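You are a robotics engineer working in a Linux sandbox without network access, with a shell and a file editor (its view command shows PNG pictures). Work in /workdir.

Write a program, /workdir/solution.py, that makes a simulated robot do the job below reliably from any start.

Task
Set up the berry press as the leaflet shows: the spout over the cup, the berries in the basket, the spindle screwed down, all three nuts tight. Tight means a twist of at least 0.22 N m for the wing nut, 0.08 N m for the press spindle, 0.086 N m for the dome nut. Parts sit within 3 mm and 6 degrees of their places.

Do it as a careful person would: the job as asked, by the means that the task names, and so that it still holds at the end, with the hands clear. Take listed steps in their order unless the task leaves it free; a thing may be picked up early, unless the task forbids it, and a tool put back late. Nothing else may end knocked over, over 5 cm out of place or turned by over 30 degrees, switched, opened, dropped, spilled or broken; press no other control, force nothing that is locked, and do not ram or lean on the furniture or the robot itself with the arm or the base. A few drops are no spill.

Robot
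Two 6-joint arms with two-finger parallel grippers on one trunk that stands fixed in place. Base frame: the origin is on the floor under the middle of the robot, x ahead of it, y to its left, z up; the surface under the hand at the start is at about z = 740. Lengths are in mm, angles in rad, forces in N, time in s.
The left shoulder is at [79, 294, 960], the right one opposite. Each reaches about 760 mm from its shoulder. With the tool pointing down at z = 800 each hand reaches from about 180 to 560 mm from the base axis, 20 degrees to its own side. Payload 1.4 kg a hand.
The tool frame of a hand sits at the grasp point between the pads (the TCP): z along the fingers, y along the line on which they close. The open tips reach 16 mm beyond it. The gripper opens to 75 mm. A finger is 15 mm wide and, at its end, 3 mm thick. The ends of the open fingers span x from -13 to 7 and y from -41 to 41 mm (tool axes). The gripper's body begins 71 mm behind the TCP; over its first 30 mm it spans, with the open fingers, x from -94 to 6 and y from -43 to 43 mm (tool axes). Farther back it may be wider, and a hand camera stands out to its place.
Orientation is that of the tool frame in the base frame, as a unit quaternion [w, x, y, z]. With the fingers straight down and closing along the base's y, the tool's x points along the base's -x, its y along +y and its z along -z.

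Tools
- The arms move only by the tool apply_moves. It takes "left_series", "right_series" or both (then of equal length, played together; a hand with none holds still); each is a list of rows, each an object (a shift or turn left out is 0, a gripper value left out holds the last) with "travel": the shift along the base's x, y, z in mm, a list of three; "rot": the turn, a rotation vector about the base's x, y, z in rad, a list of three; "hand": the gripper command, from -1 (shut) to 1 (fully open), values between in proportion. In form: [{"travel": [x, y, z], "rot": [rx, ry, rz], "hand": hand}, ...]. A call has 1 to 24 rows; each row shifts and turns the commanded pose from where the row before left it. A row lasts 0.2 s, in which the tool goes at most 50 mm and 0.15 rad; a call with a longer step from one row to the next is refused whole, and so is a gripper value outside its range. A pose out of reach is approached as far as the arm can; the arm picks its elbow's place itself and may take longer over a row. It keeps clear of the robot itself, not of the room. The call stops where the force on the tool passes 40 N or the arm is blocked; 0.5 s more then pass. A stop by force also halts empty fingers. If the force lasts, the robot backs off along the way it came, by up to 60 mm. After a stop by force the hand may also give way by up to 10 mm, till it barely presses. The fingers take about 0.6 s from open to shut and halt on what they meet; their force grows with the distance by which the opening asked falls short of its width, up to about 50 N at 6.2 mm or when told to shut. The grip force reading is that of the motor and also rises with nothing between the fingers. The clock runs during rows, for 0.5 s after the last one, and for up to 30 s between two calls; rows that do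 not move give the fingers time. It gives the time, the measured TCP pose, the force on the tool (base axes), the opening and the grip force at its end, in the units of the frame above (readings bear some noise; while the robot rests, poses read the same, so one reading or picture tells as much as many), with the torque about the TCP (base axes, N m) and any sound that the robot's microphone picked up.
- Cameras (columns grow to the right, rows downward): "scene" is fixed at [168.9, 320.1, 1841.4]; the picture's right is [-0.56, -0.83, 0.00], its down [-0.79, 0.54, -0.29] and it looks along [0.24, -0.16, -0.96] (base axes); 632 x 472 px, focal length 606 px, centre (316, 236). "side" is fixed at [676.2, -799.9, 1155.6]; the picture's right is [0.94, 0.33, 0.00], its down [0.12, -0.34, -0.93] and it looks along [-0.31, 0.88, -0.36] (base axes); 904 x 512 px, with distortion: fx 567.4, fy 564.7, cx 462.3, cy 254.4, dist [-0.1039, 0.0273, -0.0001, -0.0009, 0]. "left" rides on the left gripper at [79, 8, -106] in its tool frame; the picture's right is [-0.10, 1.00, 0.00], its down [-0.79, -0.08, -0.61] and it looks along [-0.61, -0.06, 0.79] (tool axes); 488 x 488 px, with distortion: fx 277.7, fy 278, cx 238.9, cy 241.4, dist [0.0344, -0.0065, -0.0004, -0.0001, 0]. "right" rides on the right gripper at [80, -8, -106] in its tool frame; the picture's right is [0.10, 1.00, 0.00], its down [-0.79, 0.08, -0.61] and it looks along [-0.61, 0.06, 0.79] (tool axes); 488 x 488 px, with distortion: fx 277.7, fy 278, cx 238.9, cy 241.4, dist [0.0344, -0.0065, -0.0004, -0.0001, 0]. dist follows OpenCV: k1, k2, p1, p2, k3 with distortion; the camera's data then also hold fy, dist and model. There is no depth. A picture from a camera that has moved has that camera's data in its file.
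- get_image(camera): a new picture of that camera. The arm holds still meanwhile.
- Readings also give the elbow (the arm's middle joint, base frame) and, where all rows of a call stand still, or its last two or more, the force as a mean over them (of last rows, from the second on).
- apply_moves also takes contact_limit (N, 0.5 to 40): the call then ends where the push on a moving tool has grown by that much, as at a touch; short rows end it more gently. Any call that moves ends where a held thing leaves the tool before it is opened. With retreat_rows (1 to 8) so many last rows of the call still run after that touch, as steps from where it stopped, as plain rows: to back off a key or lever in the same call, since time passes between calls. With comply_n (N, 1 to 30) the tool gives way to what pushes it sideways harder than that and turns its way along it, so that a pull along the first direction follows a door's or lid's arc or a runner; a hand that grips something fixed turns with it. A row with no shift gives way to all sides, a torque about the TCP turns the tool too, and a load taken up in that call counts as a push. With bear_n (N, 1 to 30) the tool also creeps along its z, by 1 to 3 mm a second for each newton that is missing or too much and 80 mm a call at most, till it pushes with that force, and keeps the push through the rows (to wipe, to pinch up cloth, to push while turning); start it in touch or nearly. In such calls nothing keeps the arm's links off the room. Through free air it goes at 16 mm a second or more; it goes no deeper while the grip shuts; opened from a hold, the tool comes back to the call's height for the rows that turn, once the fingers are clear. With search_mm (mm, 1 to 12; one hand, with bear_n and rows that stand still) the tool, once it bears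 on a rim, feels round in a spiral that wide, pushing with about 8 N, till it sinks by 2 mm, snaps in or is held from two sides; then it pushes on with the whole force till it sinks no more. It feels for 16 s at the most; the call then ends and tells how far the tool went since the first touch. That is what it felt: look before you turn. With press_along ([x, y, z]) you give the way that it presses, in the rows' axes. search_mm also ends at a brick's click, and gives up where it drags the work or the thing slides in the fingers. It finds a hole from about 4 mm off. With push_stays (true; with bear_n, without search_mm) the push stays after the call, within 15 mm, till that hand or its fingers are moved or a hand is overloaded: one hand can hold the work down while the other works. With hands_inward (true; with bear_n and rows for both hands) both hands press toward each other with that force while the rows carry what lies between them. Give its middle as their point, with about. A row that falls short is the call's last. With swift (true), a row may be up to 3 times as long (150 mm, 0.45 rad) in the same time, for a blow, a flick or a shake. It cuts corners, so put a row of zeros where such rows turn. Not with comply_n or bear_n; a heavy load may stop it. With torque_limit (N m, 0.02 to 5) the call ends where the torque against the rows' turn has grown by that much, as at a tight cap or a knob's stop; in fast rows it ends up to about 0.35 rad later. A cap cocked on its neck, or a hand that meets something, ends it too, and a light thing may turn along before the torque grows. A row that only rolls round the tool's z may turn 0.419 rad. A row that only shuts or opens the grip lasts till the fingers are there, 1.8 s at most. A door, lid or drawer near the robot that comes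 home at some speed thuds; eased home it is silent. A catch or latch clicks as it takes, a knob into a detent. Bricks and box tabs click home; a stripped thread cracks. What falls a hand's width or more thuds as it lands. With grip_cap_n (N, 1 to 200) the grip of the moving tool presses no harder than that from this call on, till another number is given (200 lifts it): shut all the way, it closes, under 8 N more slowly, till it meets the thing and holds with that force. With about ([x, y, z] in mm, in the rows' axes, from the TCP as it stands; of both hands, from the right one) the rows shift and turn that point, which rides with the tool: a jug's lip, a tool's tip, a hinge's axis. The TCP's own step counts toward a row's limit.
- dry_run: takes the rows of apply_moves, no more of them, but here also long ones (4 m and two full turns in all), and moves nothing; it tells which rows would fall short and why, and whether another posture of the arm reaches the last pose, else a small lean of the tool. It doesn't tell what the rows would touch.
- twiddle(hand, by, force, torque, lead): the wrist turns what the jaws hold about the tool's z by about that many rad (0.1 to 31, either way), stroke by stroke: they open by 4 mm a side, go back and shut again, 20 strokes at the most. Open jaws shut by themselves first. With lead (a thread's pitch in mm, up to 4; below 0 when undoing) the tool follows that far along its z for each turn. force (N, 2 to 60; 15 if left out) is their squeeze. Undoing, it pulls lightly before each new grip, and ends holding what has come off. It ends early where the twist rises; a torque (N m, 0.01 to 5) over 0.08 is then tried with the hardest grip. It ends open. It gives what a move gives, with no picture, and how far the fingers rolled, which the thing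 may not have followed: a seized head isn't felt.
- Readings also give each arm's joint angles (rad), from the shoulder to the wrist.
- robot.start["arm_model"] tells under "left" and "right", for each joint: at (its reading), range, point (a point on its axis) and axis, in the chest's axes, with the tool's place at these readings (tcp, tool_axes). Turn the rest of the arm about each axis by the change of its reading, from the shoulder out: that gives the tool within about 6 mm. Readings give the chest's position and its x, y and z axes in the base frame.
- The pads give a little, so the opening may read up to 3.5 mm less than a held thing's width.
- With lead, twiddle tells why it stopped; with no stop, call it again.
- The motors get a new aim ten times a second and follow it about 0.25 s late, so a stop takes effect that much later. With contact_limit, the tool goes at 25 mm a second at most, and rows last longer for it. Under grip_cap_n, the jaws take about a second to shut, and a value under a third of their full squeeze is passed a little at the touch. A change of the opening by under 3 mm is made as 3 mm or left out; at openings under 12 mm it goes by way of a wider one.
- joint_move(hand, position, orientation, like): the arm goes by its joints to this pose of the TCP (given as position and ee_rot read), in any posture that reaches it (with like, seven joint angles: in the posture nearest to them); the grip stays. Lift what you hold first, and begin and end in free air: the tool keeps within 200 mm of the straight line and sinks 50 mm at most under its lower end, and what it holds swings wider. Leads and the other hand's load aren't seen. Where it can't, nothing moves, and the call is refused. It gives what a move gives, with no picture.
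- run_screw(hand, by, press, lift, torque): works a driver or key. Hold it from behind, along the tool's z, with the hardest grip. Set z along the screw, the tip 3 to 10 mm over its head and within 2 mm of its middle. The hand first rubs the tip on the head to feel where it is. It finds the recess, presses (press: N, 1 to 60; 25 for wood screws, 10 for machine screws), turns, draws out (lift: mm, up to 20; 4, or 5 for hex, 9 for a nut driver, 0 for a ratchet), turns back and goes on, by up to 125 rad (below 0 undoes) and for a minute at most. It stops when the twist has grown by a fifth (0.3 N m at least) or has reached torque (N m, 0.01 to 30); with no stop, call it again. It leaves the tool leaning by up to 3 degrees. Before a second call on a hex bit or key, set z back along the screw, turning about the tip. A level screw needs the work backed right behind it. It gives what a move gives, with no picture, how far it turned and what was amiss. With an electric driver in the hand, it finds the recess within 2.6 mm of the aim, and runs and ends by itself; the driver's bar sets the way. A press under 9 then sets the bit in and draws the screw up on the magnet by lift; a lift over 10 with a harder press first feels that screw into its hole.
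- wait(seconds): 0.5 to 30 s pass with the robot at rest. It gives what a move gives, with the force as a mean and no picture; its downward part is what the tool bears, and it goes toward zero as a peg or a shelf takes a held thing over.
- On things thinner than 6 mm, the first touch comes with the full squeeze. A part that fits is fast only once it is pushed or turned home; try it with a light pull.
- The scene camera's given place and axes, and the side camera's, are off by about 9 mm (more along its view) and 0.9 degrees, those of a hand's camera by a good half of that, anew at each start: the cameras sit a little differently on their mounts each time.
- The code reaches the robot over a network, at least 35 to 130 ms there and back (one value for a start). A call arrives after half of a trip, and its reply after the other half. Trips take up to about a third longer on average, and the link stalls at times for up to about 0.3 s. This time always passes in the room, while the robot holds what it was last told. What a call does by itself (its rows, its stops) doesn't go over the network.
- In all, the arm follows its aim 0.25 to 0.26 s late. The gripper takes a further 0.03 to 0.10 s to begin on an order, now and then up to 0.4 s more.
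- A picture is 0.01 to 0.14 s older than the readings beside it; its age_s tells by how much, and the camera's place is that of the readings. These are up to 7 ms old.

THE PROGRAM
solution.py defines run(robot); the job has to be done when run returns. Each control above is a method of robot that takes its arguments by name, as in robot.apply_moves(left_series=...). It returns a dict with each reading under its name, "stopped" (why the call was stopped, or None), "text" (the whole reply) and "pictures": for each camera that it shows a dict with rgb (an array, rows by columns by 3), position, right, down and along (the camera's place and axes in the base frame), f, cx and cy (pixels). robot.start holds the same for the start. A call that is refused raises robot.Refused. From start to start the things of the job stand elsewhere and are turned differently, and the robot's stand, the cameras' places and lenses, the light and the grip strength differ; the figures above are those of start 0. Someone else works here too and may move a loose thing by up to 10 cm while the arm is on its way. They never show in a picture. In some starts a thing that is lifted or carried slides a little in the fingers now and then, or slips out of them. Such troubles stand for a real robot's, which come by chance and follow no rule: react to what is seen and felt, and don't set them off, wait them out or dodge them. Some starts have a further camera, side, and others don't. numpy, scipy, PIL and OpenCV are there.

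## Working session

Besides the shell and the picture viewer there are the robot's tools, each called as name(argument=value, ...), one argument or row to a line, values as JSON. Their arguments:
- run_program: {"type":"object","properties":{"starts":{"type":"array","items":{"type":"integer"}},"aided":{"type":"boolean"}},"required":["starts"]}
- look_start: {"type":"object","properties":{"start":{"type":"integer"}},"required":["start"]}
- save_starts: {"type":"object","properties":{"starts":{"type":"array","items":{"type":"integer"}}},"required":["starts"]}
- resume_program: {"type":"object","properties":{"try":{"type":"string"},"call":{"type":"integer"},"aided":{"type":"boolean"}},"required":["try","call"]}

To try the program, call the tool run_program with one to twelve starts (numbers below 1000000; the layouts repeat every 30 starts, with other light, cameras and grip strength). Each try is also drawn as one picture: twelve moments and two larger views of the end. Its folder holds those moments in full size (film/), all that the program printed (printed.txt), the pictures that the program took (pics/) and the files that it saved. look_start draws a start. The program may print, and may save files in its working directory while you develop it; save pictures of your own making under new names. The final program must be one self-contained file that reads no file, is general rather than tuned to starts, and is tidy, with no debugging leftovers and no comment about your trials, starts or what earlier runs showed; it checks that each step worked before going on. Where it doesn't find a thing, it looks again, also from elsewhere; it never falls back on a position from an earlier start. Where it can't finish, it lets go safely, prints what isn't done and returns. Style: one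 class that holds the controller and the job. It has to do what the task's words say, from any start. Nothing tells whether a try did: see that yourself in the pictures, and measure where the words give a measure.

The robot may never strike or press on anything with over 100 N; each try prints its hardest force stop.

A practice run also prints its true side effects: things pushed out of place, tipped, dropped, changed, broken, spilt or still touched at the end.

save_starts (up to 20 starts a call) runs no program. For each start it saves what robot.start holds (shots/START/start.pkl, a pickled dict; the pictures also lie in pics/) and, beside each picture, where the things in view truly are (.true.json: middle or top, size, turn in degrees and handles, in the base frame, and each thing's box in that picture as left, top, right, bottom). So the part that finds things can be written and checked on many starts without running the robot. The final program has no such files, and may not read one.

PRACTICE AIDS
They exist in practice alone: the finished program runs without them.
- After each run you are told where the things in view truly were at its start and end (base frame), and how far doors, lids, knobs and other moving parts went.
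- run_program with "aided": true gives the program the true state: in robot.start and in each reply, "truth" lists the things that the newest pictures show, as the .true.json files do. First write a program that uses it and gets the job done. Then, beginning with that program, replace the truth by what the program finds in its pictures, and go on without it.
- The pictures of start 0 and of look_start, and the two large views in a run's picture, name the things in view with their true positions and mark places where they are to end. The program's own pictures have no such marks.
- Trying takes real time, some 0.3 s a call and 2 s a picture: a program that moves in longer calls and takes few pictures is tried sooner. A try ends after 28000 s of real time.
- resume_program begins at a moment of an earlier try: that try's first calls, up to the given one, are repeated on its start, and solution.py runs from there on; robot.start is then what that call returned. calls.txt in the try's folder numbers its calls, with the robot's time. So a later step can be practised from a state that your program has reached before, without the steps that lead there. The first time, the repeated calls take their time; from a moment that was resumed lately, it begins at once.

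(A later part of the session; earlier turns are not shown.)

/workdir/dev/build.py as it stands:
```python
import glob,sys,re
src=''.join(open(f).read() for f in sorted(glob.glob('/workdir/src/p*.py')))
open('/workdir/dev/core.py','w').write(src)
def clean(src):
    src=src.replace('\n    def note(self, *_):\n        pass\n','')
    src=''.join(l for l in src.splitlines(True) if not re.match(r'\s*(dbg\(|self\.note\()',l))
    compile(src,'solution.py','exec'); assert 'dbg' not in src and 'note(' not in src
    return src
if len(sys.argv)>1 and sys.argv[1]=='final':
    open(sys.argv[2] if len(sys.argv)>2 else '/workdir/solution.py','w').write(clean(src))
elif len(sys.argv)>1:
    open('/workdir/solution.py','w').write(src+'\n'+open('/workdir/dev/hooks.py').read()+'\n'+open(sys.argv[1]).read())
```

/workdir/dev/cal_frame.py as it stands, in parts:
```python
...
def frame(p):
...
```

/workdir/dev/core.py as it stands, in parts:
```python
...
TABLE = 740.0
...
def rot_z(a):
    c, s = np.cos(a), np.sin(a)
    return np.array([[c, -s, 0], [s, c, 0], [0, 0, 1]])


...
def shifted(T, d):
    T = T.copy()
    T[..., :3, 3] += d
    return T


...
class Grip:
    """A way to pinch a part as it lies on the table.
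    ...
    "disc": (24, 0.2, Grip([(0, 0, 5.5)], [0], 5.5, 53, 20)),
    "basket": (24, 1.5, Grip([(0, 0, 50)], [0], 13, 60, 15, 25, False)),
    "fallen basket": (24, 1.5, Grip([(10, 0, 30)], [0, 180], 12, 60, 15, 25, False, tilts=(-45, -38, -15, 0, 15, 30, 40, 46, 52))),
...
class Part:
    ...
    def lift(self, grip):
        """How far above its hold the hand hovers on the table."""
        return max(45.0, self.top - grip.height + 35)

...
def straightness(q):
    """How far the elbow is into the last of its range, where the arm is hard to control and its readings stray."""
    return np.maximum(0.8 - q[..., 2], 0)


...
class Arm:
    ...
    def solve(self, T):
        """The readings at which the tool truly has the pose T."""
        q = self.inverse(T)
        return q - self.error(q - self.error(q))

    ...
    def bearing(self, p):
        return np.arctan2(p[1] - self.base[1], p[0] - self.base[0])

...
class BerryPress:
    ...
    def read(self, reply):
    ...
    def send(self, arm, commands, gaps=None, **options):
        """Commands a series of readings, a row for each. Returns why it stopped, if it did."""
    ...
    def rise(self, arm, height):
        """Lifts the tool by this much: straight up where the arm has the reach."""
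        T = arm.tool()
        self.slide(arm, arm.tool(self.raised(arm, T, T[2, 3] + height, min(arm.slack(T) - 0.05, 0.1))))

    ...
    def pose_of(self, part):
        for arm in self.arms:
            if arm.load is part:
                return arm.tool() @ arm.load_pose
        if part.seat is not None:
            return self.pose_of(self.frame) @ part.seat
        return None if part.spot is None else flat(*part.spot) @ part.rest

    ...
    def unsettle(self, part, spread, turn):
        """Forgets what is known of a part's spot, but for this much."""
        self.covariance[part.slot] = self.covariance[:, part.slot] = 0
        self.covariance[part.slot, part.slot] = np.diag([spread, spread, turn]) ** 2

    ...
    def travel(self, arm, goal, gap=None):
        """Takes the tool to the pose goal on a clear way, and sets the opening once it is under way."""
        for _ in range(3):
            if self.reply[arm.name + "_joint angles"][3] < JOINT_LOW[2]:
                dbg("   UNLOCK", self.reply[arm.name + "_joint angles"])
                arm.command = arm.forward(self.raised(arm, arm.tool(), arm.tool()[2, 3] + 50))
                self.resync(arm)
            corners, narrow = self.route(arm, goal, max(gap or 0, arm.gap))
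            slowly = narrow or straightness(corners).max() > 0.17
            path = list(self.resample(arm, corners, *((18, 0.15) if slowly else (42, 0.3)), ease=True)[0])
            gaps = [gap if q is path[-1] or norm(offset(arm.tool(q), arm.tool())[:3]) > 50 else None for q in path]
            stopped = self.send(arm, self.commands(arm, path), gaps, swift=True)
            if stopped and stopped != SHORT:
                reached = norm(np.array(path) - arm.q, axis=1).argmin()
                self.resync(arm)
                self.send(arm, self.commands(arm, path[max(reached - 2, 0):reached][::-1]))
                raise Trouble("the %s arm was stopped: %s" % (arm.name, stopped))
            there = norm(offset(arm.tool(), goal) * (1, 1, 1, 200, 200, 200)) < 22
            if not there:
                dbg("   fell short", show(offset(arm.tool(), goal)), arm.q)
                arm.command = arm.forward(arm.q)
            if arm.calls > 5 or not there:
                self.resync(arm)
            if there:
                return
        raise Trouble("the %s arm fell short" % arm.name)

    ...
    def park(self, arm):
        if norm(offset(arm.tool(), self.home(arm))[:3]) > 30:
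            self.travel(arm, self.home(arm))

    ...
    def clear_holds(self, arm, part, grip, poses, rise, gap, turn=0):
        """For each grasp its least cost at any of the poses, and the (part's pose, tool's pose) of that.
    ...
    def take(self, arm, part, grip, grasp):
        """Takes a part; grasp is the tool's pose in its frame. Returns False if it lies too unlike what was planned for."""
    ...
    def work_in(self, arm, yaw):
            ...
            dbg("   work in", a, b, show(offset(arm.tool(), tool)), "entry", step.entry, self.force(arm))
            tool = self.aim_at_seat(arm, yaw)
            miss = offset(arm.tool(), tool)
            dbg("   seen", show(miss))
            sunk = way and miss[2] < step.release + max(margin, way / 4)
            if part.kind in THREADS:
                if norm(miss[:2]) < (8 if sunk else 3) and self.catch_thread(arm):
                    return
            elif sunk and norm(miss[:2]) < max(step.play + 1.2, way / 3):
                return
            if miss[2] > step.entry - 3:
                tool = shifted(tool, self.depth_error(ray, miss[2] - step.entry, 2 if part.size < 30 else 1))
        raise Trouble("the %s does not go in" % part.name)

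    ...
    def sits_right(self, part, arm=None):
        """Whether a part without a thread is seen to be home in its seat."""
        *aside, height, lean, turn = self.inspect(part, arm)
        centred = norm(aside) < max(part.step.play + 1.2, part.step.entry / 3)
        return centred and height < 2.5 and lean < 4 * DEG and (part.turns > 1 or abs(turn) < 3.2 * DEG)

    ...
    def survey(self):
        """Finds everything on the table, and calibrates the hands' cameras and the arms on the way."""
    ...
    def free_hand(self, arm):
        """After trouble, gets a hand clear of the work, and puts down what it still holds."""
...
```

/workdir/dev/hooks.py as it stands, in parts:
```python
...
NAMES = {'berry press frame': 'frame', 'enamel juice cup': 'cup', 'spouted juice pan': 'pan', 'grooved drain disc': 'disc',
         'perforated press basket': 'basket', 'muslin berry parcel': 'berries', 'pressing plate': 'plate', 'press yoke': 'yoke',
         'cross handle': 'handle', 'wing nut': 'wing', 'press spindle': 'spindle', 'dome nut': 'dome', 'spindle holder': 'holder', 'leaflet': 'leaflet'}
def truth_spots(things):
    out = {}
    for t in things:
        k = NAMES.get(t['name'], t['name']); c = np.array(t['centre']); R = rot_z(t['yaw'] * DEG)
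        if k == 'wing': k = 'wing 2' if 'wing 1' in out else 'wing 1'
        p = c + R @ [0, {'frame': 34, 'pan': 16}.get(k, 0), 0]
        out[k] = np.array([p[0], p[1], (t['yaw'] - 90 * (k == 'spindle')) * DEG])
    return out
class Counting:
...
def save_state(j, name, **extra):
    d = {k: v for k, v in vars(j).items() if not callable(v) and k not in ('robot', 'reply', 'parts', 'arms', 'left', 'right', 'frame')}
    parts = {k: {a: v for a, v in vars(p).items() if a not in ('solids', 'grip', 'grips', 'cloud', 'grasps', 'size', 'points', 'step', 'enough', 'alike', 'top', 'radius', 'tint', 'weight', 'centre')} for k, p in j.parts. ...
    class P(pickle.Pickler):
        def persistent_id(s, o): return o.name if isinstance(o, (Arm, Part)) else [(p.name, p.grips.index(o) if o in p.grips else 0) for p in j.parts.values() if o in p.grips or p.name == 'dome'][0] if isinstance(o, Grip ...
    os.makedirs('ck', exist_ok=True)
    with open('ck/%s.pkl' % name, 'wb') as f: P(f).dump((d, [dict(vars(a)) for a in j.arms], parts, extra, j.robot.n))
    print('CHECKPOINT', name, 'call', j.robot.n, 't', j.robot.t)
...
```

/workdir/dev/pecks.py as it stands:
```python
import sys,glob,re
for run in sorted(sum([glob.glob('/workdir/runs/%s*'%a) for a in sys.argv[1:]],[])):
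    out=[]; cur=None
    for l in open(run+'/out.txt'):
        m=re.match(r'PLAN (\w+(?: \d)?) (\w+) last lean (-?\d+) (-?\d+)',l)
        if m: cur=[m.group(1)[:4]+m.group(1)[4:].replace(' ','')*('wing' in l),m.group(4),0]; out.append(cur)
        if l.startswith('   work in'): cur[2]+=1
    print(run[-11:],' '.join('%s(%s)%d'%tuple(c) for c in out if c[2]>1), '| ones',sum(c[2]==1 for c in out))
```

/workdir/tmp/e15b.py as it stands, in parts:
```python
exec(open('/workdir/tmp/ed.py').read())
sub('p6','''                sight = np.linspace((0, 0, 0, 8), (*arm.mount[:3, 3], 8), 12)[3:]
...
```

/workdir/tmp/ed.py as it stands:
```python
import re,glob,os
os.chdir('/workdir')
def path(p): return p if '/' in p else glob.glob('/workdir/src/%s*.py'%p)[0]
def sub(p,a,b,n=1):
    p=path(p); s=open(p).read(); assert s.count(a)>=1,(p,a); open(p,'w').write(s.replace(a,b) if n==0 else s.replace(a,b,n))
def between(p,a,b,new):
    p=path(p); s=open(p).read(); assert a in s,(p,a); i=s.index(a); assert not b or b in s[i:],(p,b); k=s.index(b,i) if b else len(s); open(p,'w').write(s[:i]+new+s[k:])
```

View /workdir/tmp/a.jpg

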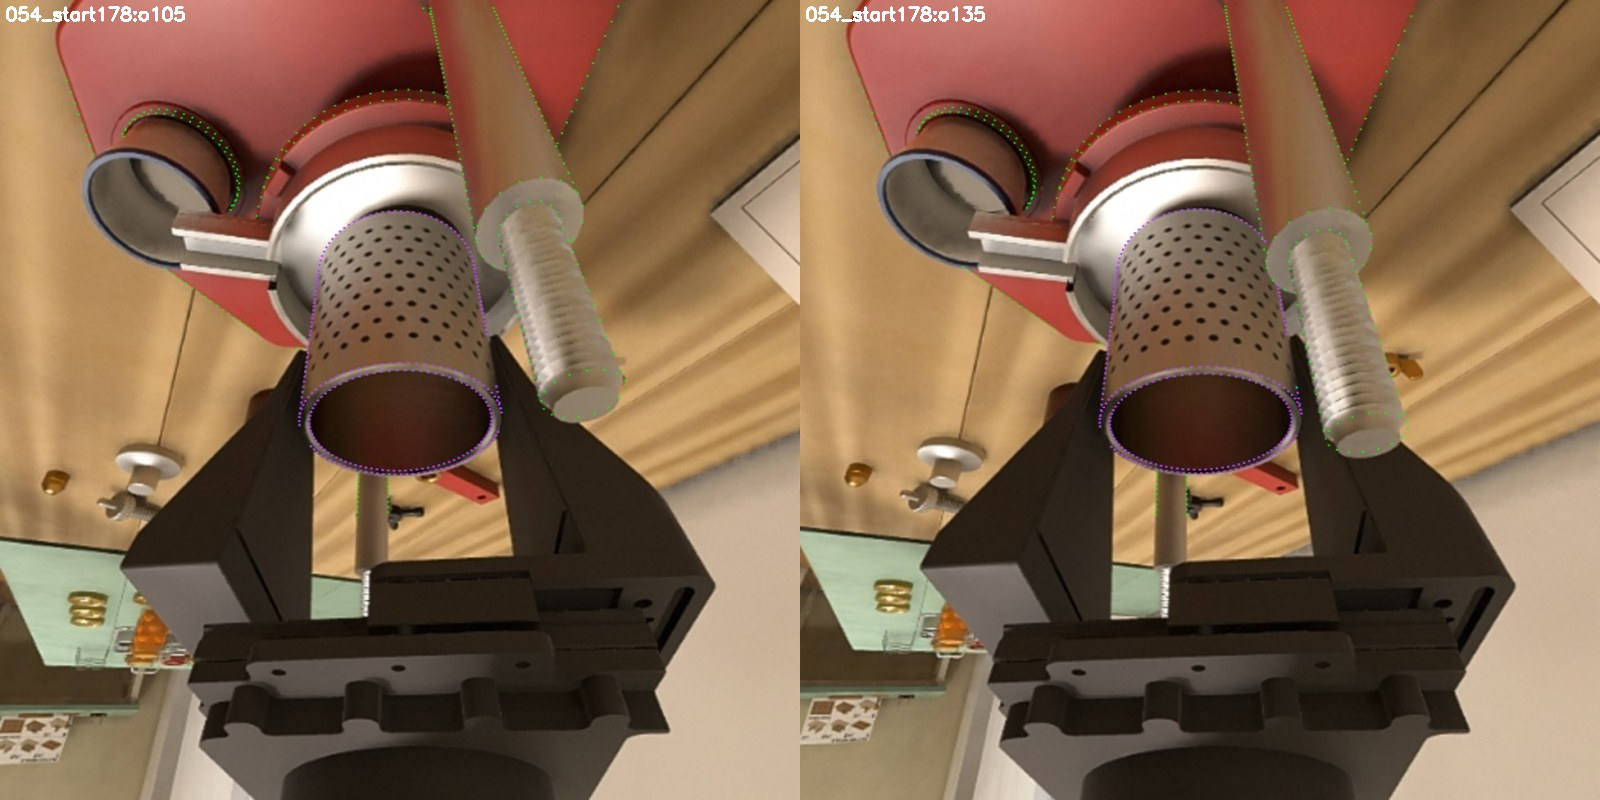

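```bash
cd /workdir && python3 dev/pecks.py 052 054; sed -n '/handle_done/,/does not go in/p' runs/054_start171/out.txt | grep -v "hunt\|pecked" | cut -c1-120 | head -64
```

```text
52_start126 cup(35)13 cup(25)2 hand(52)2 | ones 10
52_start127 yoke(35)2 | ones 11
52_start128 bask(35)2 spin(-52)13 | ones 11
52_start129  | ones 12
52_start130 cup(15)13 bask(15)2 yoke(15)13 yoke(-0)13 | ones 10
52_start131  | ones 13
52_start132 hand(35)2 | ones 11
52_start133 cup(35)3 bask(25)2 yoke(42)13 | ones 9
52_start134  | ones 12
52_start144 hand(35)2 | ones 11
52_start145 yoke(52)2 dome(15)2 | ones 10
52_start155  | ones 3
54_start165 plat(15)2 yoke(15)2 | ones 10
54_start166  | ones 12
54_start167 cup(25)3 bask(15)2 berr(25)2 | ones 10
54_start168 pan(15)3 | ones 11
54_start169  | ones 12
54_start170 pan(25)2 disc(15)2 bask(15)2 hand(52)4 | ones 9
54_start171 yoke(35)4 hand(48)4 dome(48)13 | ones 10
54_start172 bask(42)9 | ones 11
54_start173  | ones 3
54_start176 cup(25)3 | ones 11
54_start177 bask(15)2 wing2(42)13 | ones 7
54_start178 bask(15)13 bask(15)13 bask(15)10 yoke(15)2 | ones 10
CHECKPOINT handle_done call 596 t 1194.4
cpu 177
PLAN dome right last lean 48 48 [ 0.86  0.78  0.97  0.61  1.35 -0.13] 1194.4
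   pinpoint [(5.5, array([3.32, 5.23, 0.  ])), (3.1, array([0.67, 3.61, 0.  ]))]
   see 0599 dome share 0.64 chi 2.0 [-2.51 -1.5  -2.62 -0.09  0.42  0.11] 
   touch [-1.18 -0.77  1.  ]
   at grasp [-0.71  0.74  0.    0.09  0.1   0.05]
   gap 17.0 [-0.29  0.26  0.41 -0.01  0.08 -0.  ] [-0.8 -0.6  0.3]
   vantage 339 339 [0. 0. 0.]
   see 0604 frame share 0.74 chi 0.2 [-0.88 -0.36 -0.45 -0.04  0.13  0.  ] 
   see 0605 frame share 0.75 chi 0.2 [-0.72 -0.28 -0.42 -0.04  0.11 -0.  ] 
   see 0605 spindle share 0.66 chi 0.0 [-1.16  0.3   0.17 -0.   -0.05  0.  ] 
   see 0605 dome share 0.62 chi 0.0 [-0.12  0.63  0.15 -0.15  0.06  0.  ] 
   see 0605 dome share 0.74 chi 0.0 [-0.14 -0.01  0.09  0.47 -0.65 -0.  ] 
   line up [-0.92  0.8   3.17  0.44 -0.25  0.34]
   work in 0 0 [ 2.2   2.2   9.18  1.15 -0.68 -0.04] entry 7.1 [4.5 4.4 2. ]
   see 0607 frame share 0.72 chi 0.3 [-0.41  0.1  -0.06  0.06  0.06  0.1 ] 
   see 0607 spindle share 0.66 chi 0.0 [ 0.15  0.04  0.24 -0.   -0.03 -0.  ] 
   see 0607 dome share 0.61 chi 0.0 [-0.21  0.48  0.19 -0.16  0.05  0.  ] 
   see 0607 dome share 0.72 chi 0.0 [-0.35 -0.44  0.07  0.66 -0.99 -0.  ] 
   seen [ 1.9   2.03  8.89  1.04 -0.65 -0.15]
   pull 41.5 5.20
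   work in 0 0 [-0.7  -1.32  9.52  0.18 -0.26  0.08] entry 7.1 [1.2 1.9 1.6]
   see 0611 frame share 0.74 chi 4.5 [ 1.82 -2.36 -0.27 -0.06  0.06 -0.29] 
   see 0611 spindle share 0.68 chi 0.0 [ 0.01 -0.05  0.3   0.01  0.01  0.  ] 
   see 0611 dome share 0.62 chi 0.0 [-0.17  0.55  0.19 -0.17  0.11 -0.  ] 
   see 0611 dome share 0.75 chi 0.0 [-0.2  -0.15  0.06  0.61 -0.69 -0.  ] 
   seen [-3.45 -0.68 11.52  0.28 -0.21  0.46]
   work in 2.5 0 [ 2.72  1.59  4.65 -0.08 -0.04 -0.38] entry 7.1 [2.8 3.6 1.8]
   see 0615 frame share 0.73 chi 3.2 [ 2.11 -1.82 -0.19 -0.07 -0.02 -0.25] 
   see 0615 spindle share 0.70 chi 0.0 [-0.07 -0.11  0.2  -0.05  0.03 -0.  ] 
   see 0615 dome share 0.59 chi 0.0 [-0.14  0.57  0.15 -0.18  0.05 -0.  ] 
   see 0615 dome share 0.72 chi 0.0 [-0.26 -0.21 -0.    0.55 -0.77  0.  ] 
   seen [ 1.24 -2.37  8.97 -0.06 -0.02 -0.4 ]
   pull 41.4 5.38
   work in -2.5 0 [-1.65 -3.52 13.3   0.55 -0.48 -0.03] entry 7.1 [0.4 1.3 2. ]
   see 0619 frame share 0.73 chi 3.3 [ 1.58 -1.9  -0.43 -0.02  0.08 -0.2 ] 
   see 0619 spindle share 0.64 chi 0.0 [ 0.13  0.14  0.21  0.01 -0.02 -0.  ] 
   see 0619 dome share 0.59 chi 0.0 [-0.19  0.51  0.19 -0.18  0.09 -0.  ] 
   see 0619 dome share 0.74 chi 0.0 [-0.24 -0.18  0.12  0.62 -0.82  0.  ] 
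   seen [-2.41 -4.88 15.46  0.5  -0.52 -0.05]
   work in 0 2 [-3.7   1.04  4.31 -0.02  0.05  0.26] entry 7.1 [4.9 5.9 1.9]
   see 0623 frame share 0.74 chi 0.2 [-0.49 -0.42 -0.19 -0.03  0.04  0.09] 
   see 0623 spindle share 0.68 chi 0.0 [-0.12 -0.03  0.25 -0.02  0.01  0.  ] 
   see 0623 dome share 0.61 chi 0.0 [-0.21  0.47  0.18 -0.15  0.1   0.  ] 
   see 0623 dome share 0.74 chi 0.0 [-0.24 -0.18  0.    0.83 -0.81 -0.  ] 
   seen [-3.77 -6.15 11.07  0.02  0.1  -0.01]
   work in 0 -2 [ 1.16 -1.69  5.06 -0.03 -0.04 -0.08] entry 7.1 [4.7 3.7 1.7]
   see 0627 frame share 0.74 chi 2.7 [ 1.79 -1.34  0.33  0.03 -0.01 -0.24] 
   see 0627 spindle share 0.73 chi 0.0 [-0.07  0.19  0.14  0.    0.04  0.  ] 
   see 0627 dome share 0.61 chi 0.0 [-0.18  0.38  0.03 -0.33 -0.03 -0.  ] 
   see 0627 dome share 0.71 chi 0.0 [-0.27 -0.32  0.1  -0.89 -0.14 -0.  ] 
   seen [-2.11 -4.01  8.4  -0.27 -0.13  0.24]
   work in 0 0 [-1.41 -0.07  7.29  0.2   0.12 -0.08] entry 7.1 [ 1.6  2.  -0.1]
   see 0631 frame share 0.74 chi 0.7 [ 0.52 -0.92 -0.08 -0.01  0.03 -0.11] 
   see 0631 spindle share 0.72 chi 0.0 [ 0.21  0.2   0.04 -0.03 -0.01  0.  ] 
   see 0631 dome share 0.61 chi 0.0 [-0.32  0.13  0.02 -0.19  0.01 -0.  ] 
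   see 0631 dome share 0.73 chi 0.0 [-0.23 -0.11 -0.02  1.25 -0.65 -0.  ] 
   seen [-1.17 -2.14  8.94  0.39  0.12 -0.19]
   pull 31.0 3.94
   work in 5 0 [ 0.85  3.73  8.13  0.2  -0.05  0.09] entry 7.1 [ 0.1  0.1 -0.9]
   see 0635 frame share 0.73 chi 1.7 [ 1.12 -1.08 -0.21  0.    0.1  -0.16] 
   see 0635 spindle share 0.65 chi 0.0 [-0.1  -0.28  0.22  0.03  0.02  0.  ] 
   see 0635 dome share 0.63 chi 0.0 [-0.27  0.23  0.01 -0.24 -0.03 -0.  ] 
```

```bash
cd /workdir; grep -n "find basket\|LOOK\|Trouble\|relay" runs/054_start173/out.txt | tail -24 | cut -c1-120; ls runs/054_start173/ov | tail -3
```

```text
321:   find basket 0.0 basket  [472.91 169.31]
322:LOOK left [ 287.    177.6  1120.08] 323.7 {'basket': np.float64(0.6)}
341:LOOK left [  68.95  184.15 1088.65] 331.0 {'basket': np.float64(0.6)}
359:LOOK right [ 363.43 -472.78  954.73] 343.2 {'basket': np.float64(0.6)}
373:LOOK left [ 298.52  446.37 1081.74] 354.2 {'basket': np.float64(0.6)}
376:LOOK right [ 517.81 -388.36  954.73] 361.9 {'basket': np.float64(0.6)}
384:   find basket 0.3 basket  [668.14 109.81]
385:Trouble: the basket is not found
395:   find basket 1.9 basket  [692.97 171.75]
397:   find basket 1.3 None  [ 297.37 -280.55]
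398:LOOK left [426.85 209.47 980.08] 389.0 {'basket': 1.5}
404:   find basket 4.3 basket same [679.66 179.17]
406:   no relay
407:Trouble: no hand can carry the basket
408:   no relay
409:Trouble: no hand can carry the basket
410:   no relay
411:Trouble: no hand can carry the basket
412:   no relay
413:Trouble: no hand can carry the basket
414:   no relay
415:Trouble: no hand can carry the basket
416:   no relay
417:Trouble: no hand can carry the basket
0136.jpg
0139.jpg
0149.jpg
```

View /workdir/runs/054_start173/film.png

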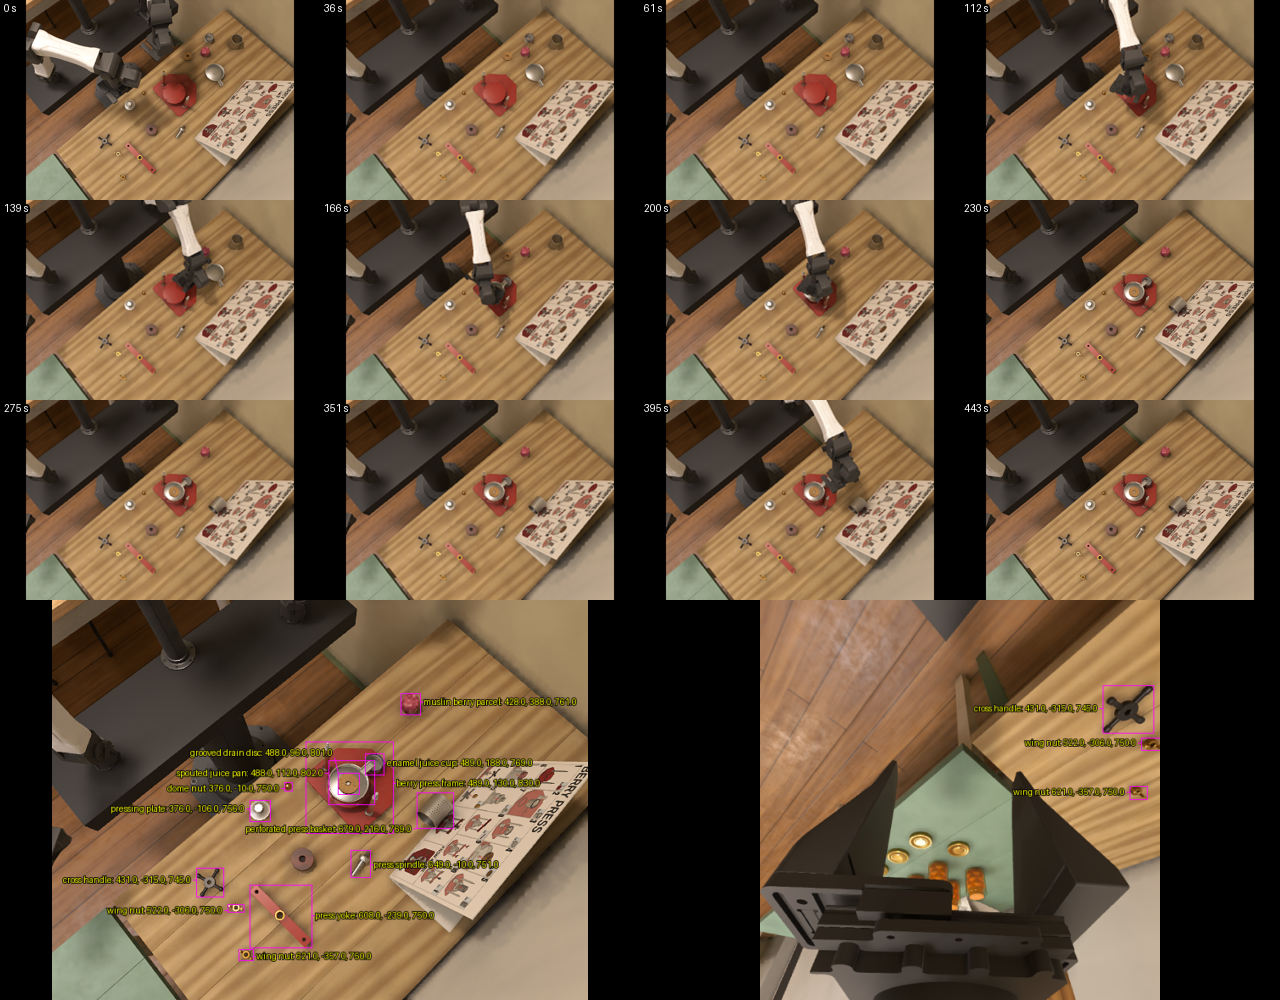

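```bash
cd /workdir && python3 - <<'EOF'
exec(open('/workdir/tmp/ed.py').read())
sub('p7','elif sunk and norm(miss[:2]) < max(step.play + 1.2, way / 3):','elif sunk and norm(miss[:2]) < np.clip(way - 3, step.play + 1.2, 8):')
sub('p7','centred = norm(aside) < max(part.step.play + 1.2, part.step.entry / 3)','centred = norm(aside) < np.clip(part.step.entry / 2, part.step.play + 1.2, 8)')
sub('p6','slowly = narrow or straightness(corners).max() > 0.17','slowly = arm.load or narrow or straightness(corners).max() > 0.17')
sub('p2','''"basket": (24, 1.5, Grip([(0, 0, 50)], [0], 13, 60, 15, 25, False)),''','''"basket": (24, 1.5, Grip([(0, 0, 50)], [0], 13, 60, 15, grounded=False)),''')
EOF
cat > dev/t_x.py <<'EOF'

def run(robot):
    robot = Counting(robot); j = BerryPress(robot); j.survey(); save_state(j, 'survey')
    rng = np.random.default_rng(int(abs(j.frame.spot[0])))
    for name in ('wing 1', 'wing 2', 'dome', 'plate', 'handle', 'disc', 'cup', 'yoke', 'berries', 'basket'):
        part = j.parts[name]
        for k in range(4):
            try:
                for a in j.arms: a.tried = []
                opts = [(c, arm, grip, holds[i][1]) for grip in part.grips[:1] for arm in j.arms
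                        for costs, holds in [j.clear_holds(arm, part, grip, [j.pose_of(part)], part.lift(grip), grip.open)] for i, c in enumerate(costs) if i in holds]
                if not opts: print('DROP', name, 'no hold'); break
                c, arm, grip, tool = min(opts, key=lambda o: o[0]); T0 = j.pose_of(part)
                if not j.take(arm, part, grip, inv(T0) @ tool): continue
                h = rng.uniform(40, 150); j.rise(arm, h - (j.pose_of(part)[2, 3] - TABLE))
                if k == 0: print('   width', name, arm.gap)
                T = arm.tool(); d = rot_z(arm.bearing(T[:3, 3]) + rng.choice([-1.6, 1.6, 3.1]))[:, 0] * 8
                j.send(arm, [arm.solve(shifted(T, d * i)) for i in (1, 2, 3)], [None, min(arm.gap + 12, 75), None])
                arm.load = None; j.rise(arm, 20); j.park(arm); robot.get_image(camera='scene')
                th = min([t for t in robot.truth if NAMES.get(t['name']) == part.kind], key=lambda t: norm(np.array(t['centre'][:2]) - T0[:2, 3]))
                print('DROP', name, 'h %.0f' % h, 'call', robot.n, 'tilt', th['tilt'], 'z', th['centre'][2], 'moved %.0f' % norm(np.array(th['centre'][:2]) - T0[:2, 3]), th['centre'], th['yaw'])
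                part.spot = list(truth_spots([th]).values())[0]; j.unsettle(part, 8, 0.2)
                if th['tilt'] > 10: save_state(j, 'fell_' + name); break
            except Exception as e:
                print('DROP', name, 'failed', e)
                for a in j.arms: j.free_hand(a)
                break
    for a in j.arms: j.park(a)
    save_state(j, 'end')
EOF
python3 dev/build.py dev/t_x.py
```

```text
(no output)
```

run_program(
  starts=[19,3,16,27],
  aided=true,
)

```text
start 19: the program ran to its end; ended at 651 s after 328 calls; force stops 0; side effects: bp nut1 on the floor; bp ram was dropped, not set down; bp berries was dropped, not set down; picture: runs/055_start19/film.png
truly, at the start (base frame, mm): berry press frame middle [367.0, 86.0, 830.0], turned 13.0 degrees; enamel juice cup middle [547.0, 44.0, 757.0], turned -101.0 degrees; spouted juice pan middle [477.0, 295.0, 750.0], turned 88.0 degrees; grooved drain disc middle [319.0, 467.0, 745.0], turned 178.0 degrees; perforated press basket middle [475.0, 401.0, 774.0], turned -8.0 degrees; muslin berry parcel middle [342.0, 368.0, 761.0], turned -124.0 degrees; pressing plate middle [288.0, -191.0, 756.0], turned 13.0 degrees; press yoke middle [672.0, -55.0, 750.0], turned 18.0 degrees; cross handle middle [479.0, -374.0, 745.0], turned -36.0 degrees; wing nut middle [614.0, -336.0, 750.0], turned -12.0 degrees; wing nut middle [242.0, -72.0, 750.0], turned -83.0 degrees; press spindle middle [276.0, -301.0, 751.0], turned 176.0 degrees; dome nut middle [378.0, -249.0, 750.0], turned -67.0 degrees; spindle holder middle [445.0, -110.0, 753.0], turned -90.0 degrees; leaflet middle [664.0, 367.0, 873.0], turned -90.0 degrees
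truly, at the end (base frame, mm): berry press frame middle [367.0, 86.0, 830.0], turned 13.0 degrees; enamel juice cup middle [484.0, 96.0, 765.0], turned -119.0 degrees; spouted juice pan middle [477.0, 295.0, 750.0], turned 88.0 degrees; grooved drain disc middle [301.0, 440.0, 745.0], turned 178.0 degrees; perforated press basket middle [423.0, 387.0, 770.0], turned -75.0 degrees; muslin berry parcel middle [327.0, 353.0, 761.0], turned -122.0 degrees; pressing plate middle [260.0, -203.0, 756.0], turned 13.0 degrees; press yoke middle [625.0, -51.0, 752.0], turned 25.0 degrees; cross handle middle [483.0, -369.0, 745.0], turned -48.0 degrees; wing nut middle [703.0, -375.0, 748.0], turned 159.0 degrees; wing nut middle [610.0, -89.0, 8.0], turned 113.0 degrees; press spindle middle [276.0, -301.0, 751.0], turned 176.0 degrees; dome nut middle [349.0, -299.0, 749.0], turned 9.0 degrees

start 3: the program ran to its end; ended at 897 s after 452 calls; force stops 0; side effects: bp ram was dropped, not set down; bp berries was dropped, not set down; bp basket was dropped, not set down; picture: runs/055_start3/film.png
truly, at the start (base frame, mm): berry press frame middle [349.0, 38.0, 830.0], turned -3.0 degrees; enamel juice cup middle [533.0, 85.0, 757.0], turned -149.0 degrees; spouted juice pan middle [486.0, 301.0, 750.0], turned -91.0 degrees; grooved drain disc middle [346.0, 197.0, 745.0], turned 151.0 degrees; perforated press basket middle [282.0, 436.0, 774.0], turned -135.0 degrees; muslin berry parcel middle [468.0, 419.0, 761.0], turned -73.0 degrees; pressing plate middle [450.0, -276.0, 756.0], turned 24.0 degrees; press yoke middle [547.0, -153.0, 750.0], turned 107.0 degrees; cross handle middle [637.0, 37.0, 745.0], turned 99.0 degrees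; wing nut middle [590.0, -360.0, 750.0], turned 31.0 degrees; wing nut middle [252.0, -229.0, 750.0], turned -120.0 degrees; press spindle middle [680.0, -113.0, 751.0], turned 18.0 degrees; dome nut middle [378.0, -286.0, 750.0], turned 36.0 degrees; spindle holder middle [445.0, -110.0, 753.0], turned -90.0 degrees; leaflet middle [723.0, 338.0, 873.0], turned -89.0 degrees
truly, at the end (base frame, mm): berry press frame middle [349.0, 38.0, 830.0], turned -3.0 degrees; enamel juice cup middle [455.0, 117.0, 766.0], turned -74.0 degrees; spouted juice pan middle [486.0, 301.0, 750.0], turned -91.0 degrees; grooved drain disc middle [341.0, 199.0, 745.0], turned 153.0 degrees; perforated press basket middle [311.0, 404.0, 770.0], turned -145.0 degrees; muslin berry parcel middle [446.0, 411.0, 761.0], turned -77.0 degrees; pressing plate middle [423.0, -264.0, 756.0], turned 6.0 degrees; press yoke middle [488.0, -175.0, 752.0], turned 106.0 degrees; cross handle middle [660.0, -1.0, 745.0], turned 106.0 degrees; wing nut middle [549.0, -341.0, 748.0], turned 63.0 degrees; wing nut middle [252.0, -247.0, 750.0], turned -120.0 degrees; press spindle middle [680.0, -113.0, 751.0], turned 18.0 degrees; dome nut middle [361.0, -282.0, 750.0], turned 33.0 degrees

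start 16: the program ran to its end; ended at 820 s after 421 calls; force stops 0; side effects: bp basket was dropped, not set down; bp berries was dropped, not set down; bp yoke was dropped, not set down; picture: runs/055_start16/film.png
truly, at the start (base frame, mm): berry press frame middle [477.0, 45.0, 830.0], turned 173.0 degrees; enamel juice cup middle [352.0, 197.0, 757.0], turned 100.0 degrees; spouted juice pan middle [487.0, 260.0, 750.0], turned -92.0 degrees; grooved drain disc middle [329.0, 370.0, 745.0], turned 76.0 degrees; perforated press basket middle [581.0, 389.0, 774.0], turned -8.0 degrees; muslin berry parcel middle [460.0, 413.0, 761.0], turned -98.0 degrees; pressing plate middle [449.0, -467.0, 756.0], turned -83.0 degrees; press yoke middle [636.0, -319.0, 750.0], turned -52.0 degrees; cross handle middle [485.0, -256.0, 745.0], turned -84.0 degrees; wing nut middle [595.0, -144.0, 750.0], turned 74.0 degrees; wing nut middle [301.0, -84.0, 750.0], turned -57.0 degrees; press spindle middle [330.0, -318.0, 751.0], turned -152.0 degrees; dome nut middle [441.0, -334.0, 750.0], turned -178.0 degrees
truly, at the end (base frame, mm): berry press frame middle [477.0, 45.0, 830.0], turned 173.0 degrees; enamel juice cup middle [335.0, 184.0, 757.0], turned 99.0 degrees; spouted juice pan middle [487.0, 260.0, 750.0], turned -92.0 degrees; grooved drain disc middle [315.0, 363.0, 745.0], turned 74.0 degrees; perforated press basket middle [502.0, 354.0, 770.0], turned -86.0 degrees; muslin berry parcel middle [422.0, 409.0, 761.0], turned -97.0 degrees; pressing plate middle [416.0, -448.0, 756.0], turned -84.0 degrees; press yoke middle [586.0, -305.0, 750.0], turned -60.0 degrees; cross handle middle [471.0, -255.0, 745.0], turned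 -71.0 degrees; wing nut middle [638.0, -123.0, 750.0], turned 84.0 degrees; wing nut middle [312.0, -57.0, 748.0], turned -16.0 degrees; press spindle middle [330.0, -318.0, 751.0], turned -152.0 degrees; dome nut middle [407.0, -333.0, 750.0], turned -170.0 degrees

start 27: the program ran to its end; ended at 534 s after 272 calls; force stops 0; side effects: none; picture: runs/055_start27/film.png
truly, at the start (base frame, mm): berry press frame middle [388.0, 57.0, 830.0], turned -2.0 degrees; enamel juice cup middle [489.0, 563.0, 757.0], turned 15.0 degrees; spouted juice pan middle [454.0, 274.0, 750.0], turned -130.0 degrees; grooved drain disc middle [327.0, 515.0, 745.0], turned -152.0 degrees; perforated press basket middle [442.0, 409.0, 774.0], turned 70.0 degrees; muslin berry parcel middle [302.0, 332.0, 761.0], turned -108.0 degrees; pressing plate middle [404.0, -325.0, 756.0], turned -12.0 degrees; press yoke middle [612.0, -40.0, 750.0], turned 69.0 degrees; cross handle middle [314.0, -204.0, 745.0], turned 103.0 degrees; wing nut middle [232.0, 85.0, 750.0], turned 80.0 degrees; wing nut middle [223.0, 9.0, 750.0], turned 113.0 degrees; press spindle middle [274.0, -304.0, 751.0], turned -138.0 degrees; dome nut middle [498.0, -92.0, 750.0], turned -29.0 degrees; spindle holder middle [395.0, -110.0, 753.0], turned -90.0 degrees; leaflet middle [663.0, 314.0, 873.0], turned -90.0 degrees
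truly, at the end (base frame, mm): berry press frame middle [388.0, 57.0, 830.0], turned -2.0 degrees; enamel juice cup middle [368.0, 536.0, 761.0], turned -137.0 degrees; spouted juice pan middle [454.0, 274.0, 750.0], turned -130.0 degrees; grooved drain disc middle [312.0, 518.0, 745.0], turned -152.0 degrees; perforated press basket middle [445.0, 405.0, 774.0], turned 70.0 degrees; muslin berry parcel middle [296.0, 351.0, 761.0], turned -107.0 degrees; pressing plate middle [374.0, -321.0, 756.0], turned -13.0 degrees; press yoke middle [608.0, -56.0, 750.0], turned 83.0 degrees; cross handle middle [303.0, -213.0, 745.0], turned 98.0 degrees; wing nut middle [232.0, 85.0, 750.0], turned 80.0 degrees; wing nut middle [223.0, 9.0, 750.0], turned 113.0 degrees; press spindle middle [274.0, -304.0, 751.0], turned -138.0 degrees; dome nut middle [451.0, -118.0, 749.0], turned -36.0 degrees
```

```bash
cd /workdir && ls && wc -l src/*.py
```

```text
dev
pics
runs
shots
solution.py
src
start0
tmp
   244 src/p1_geometry.py
   217 src/p2_models.py
   315 src/p3_vision.py
   159 src/p4_arm.py
   316 src/p5_control.py
   263 src/p6_plan.py
   323 src/p7_handle.py
   129 src/p8_screw.py
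   136 src/p9_drag.py
   191 src/pa_survey.py
   124 src/pb_job.py
  2417 total
```

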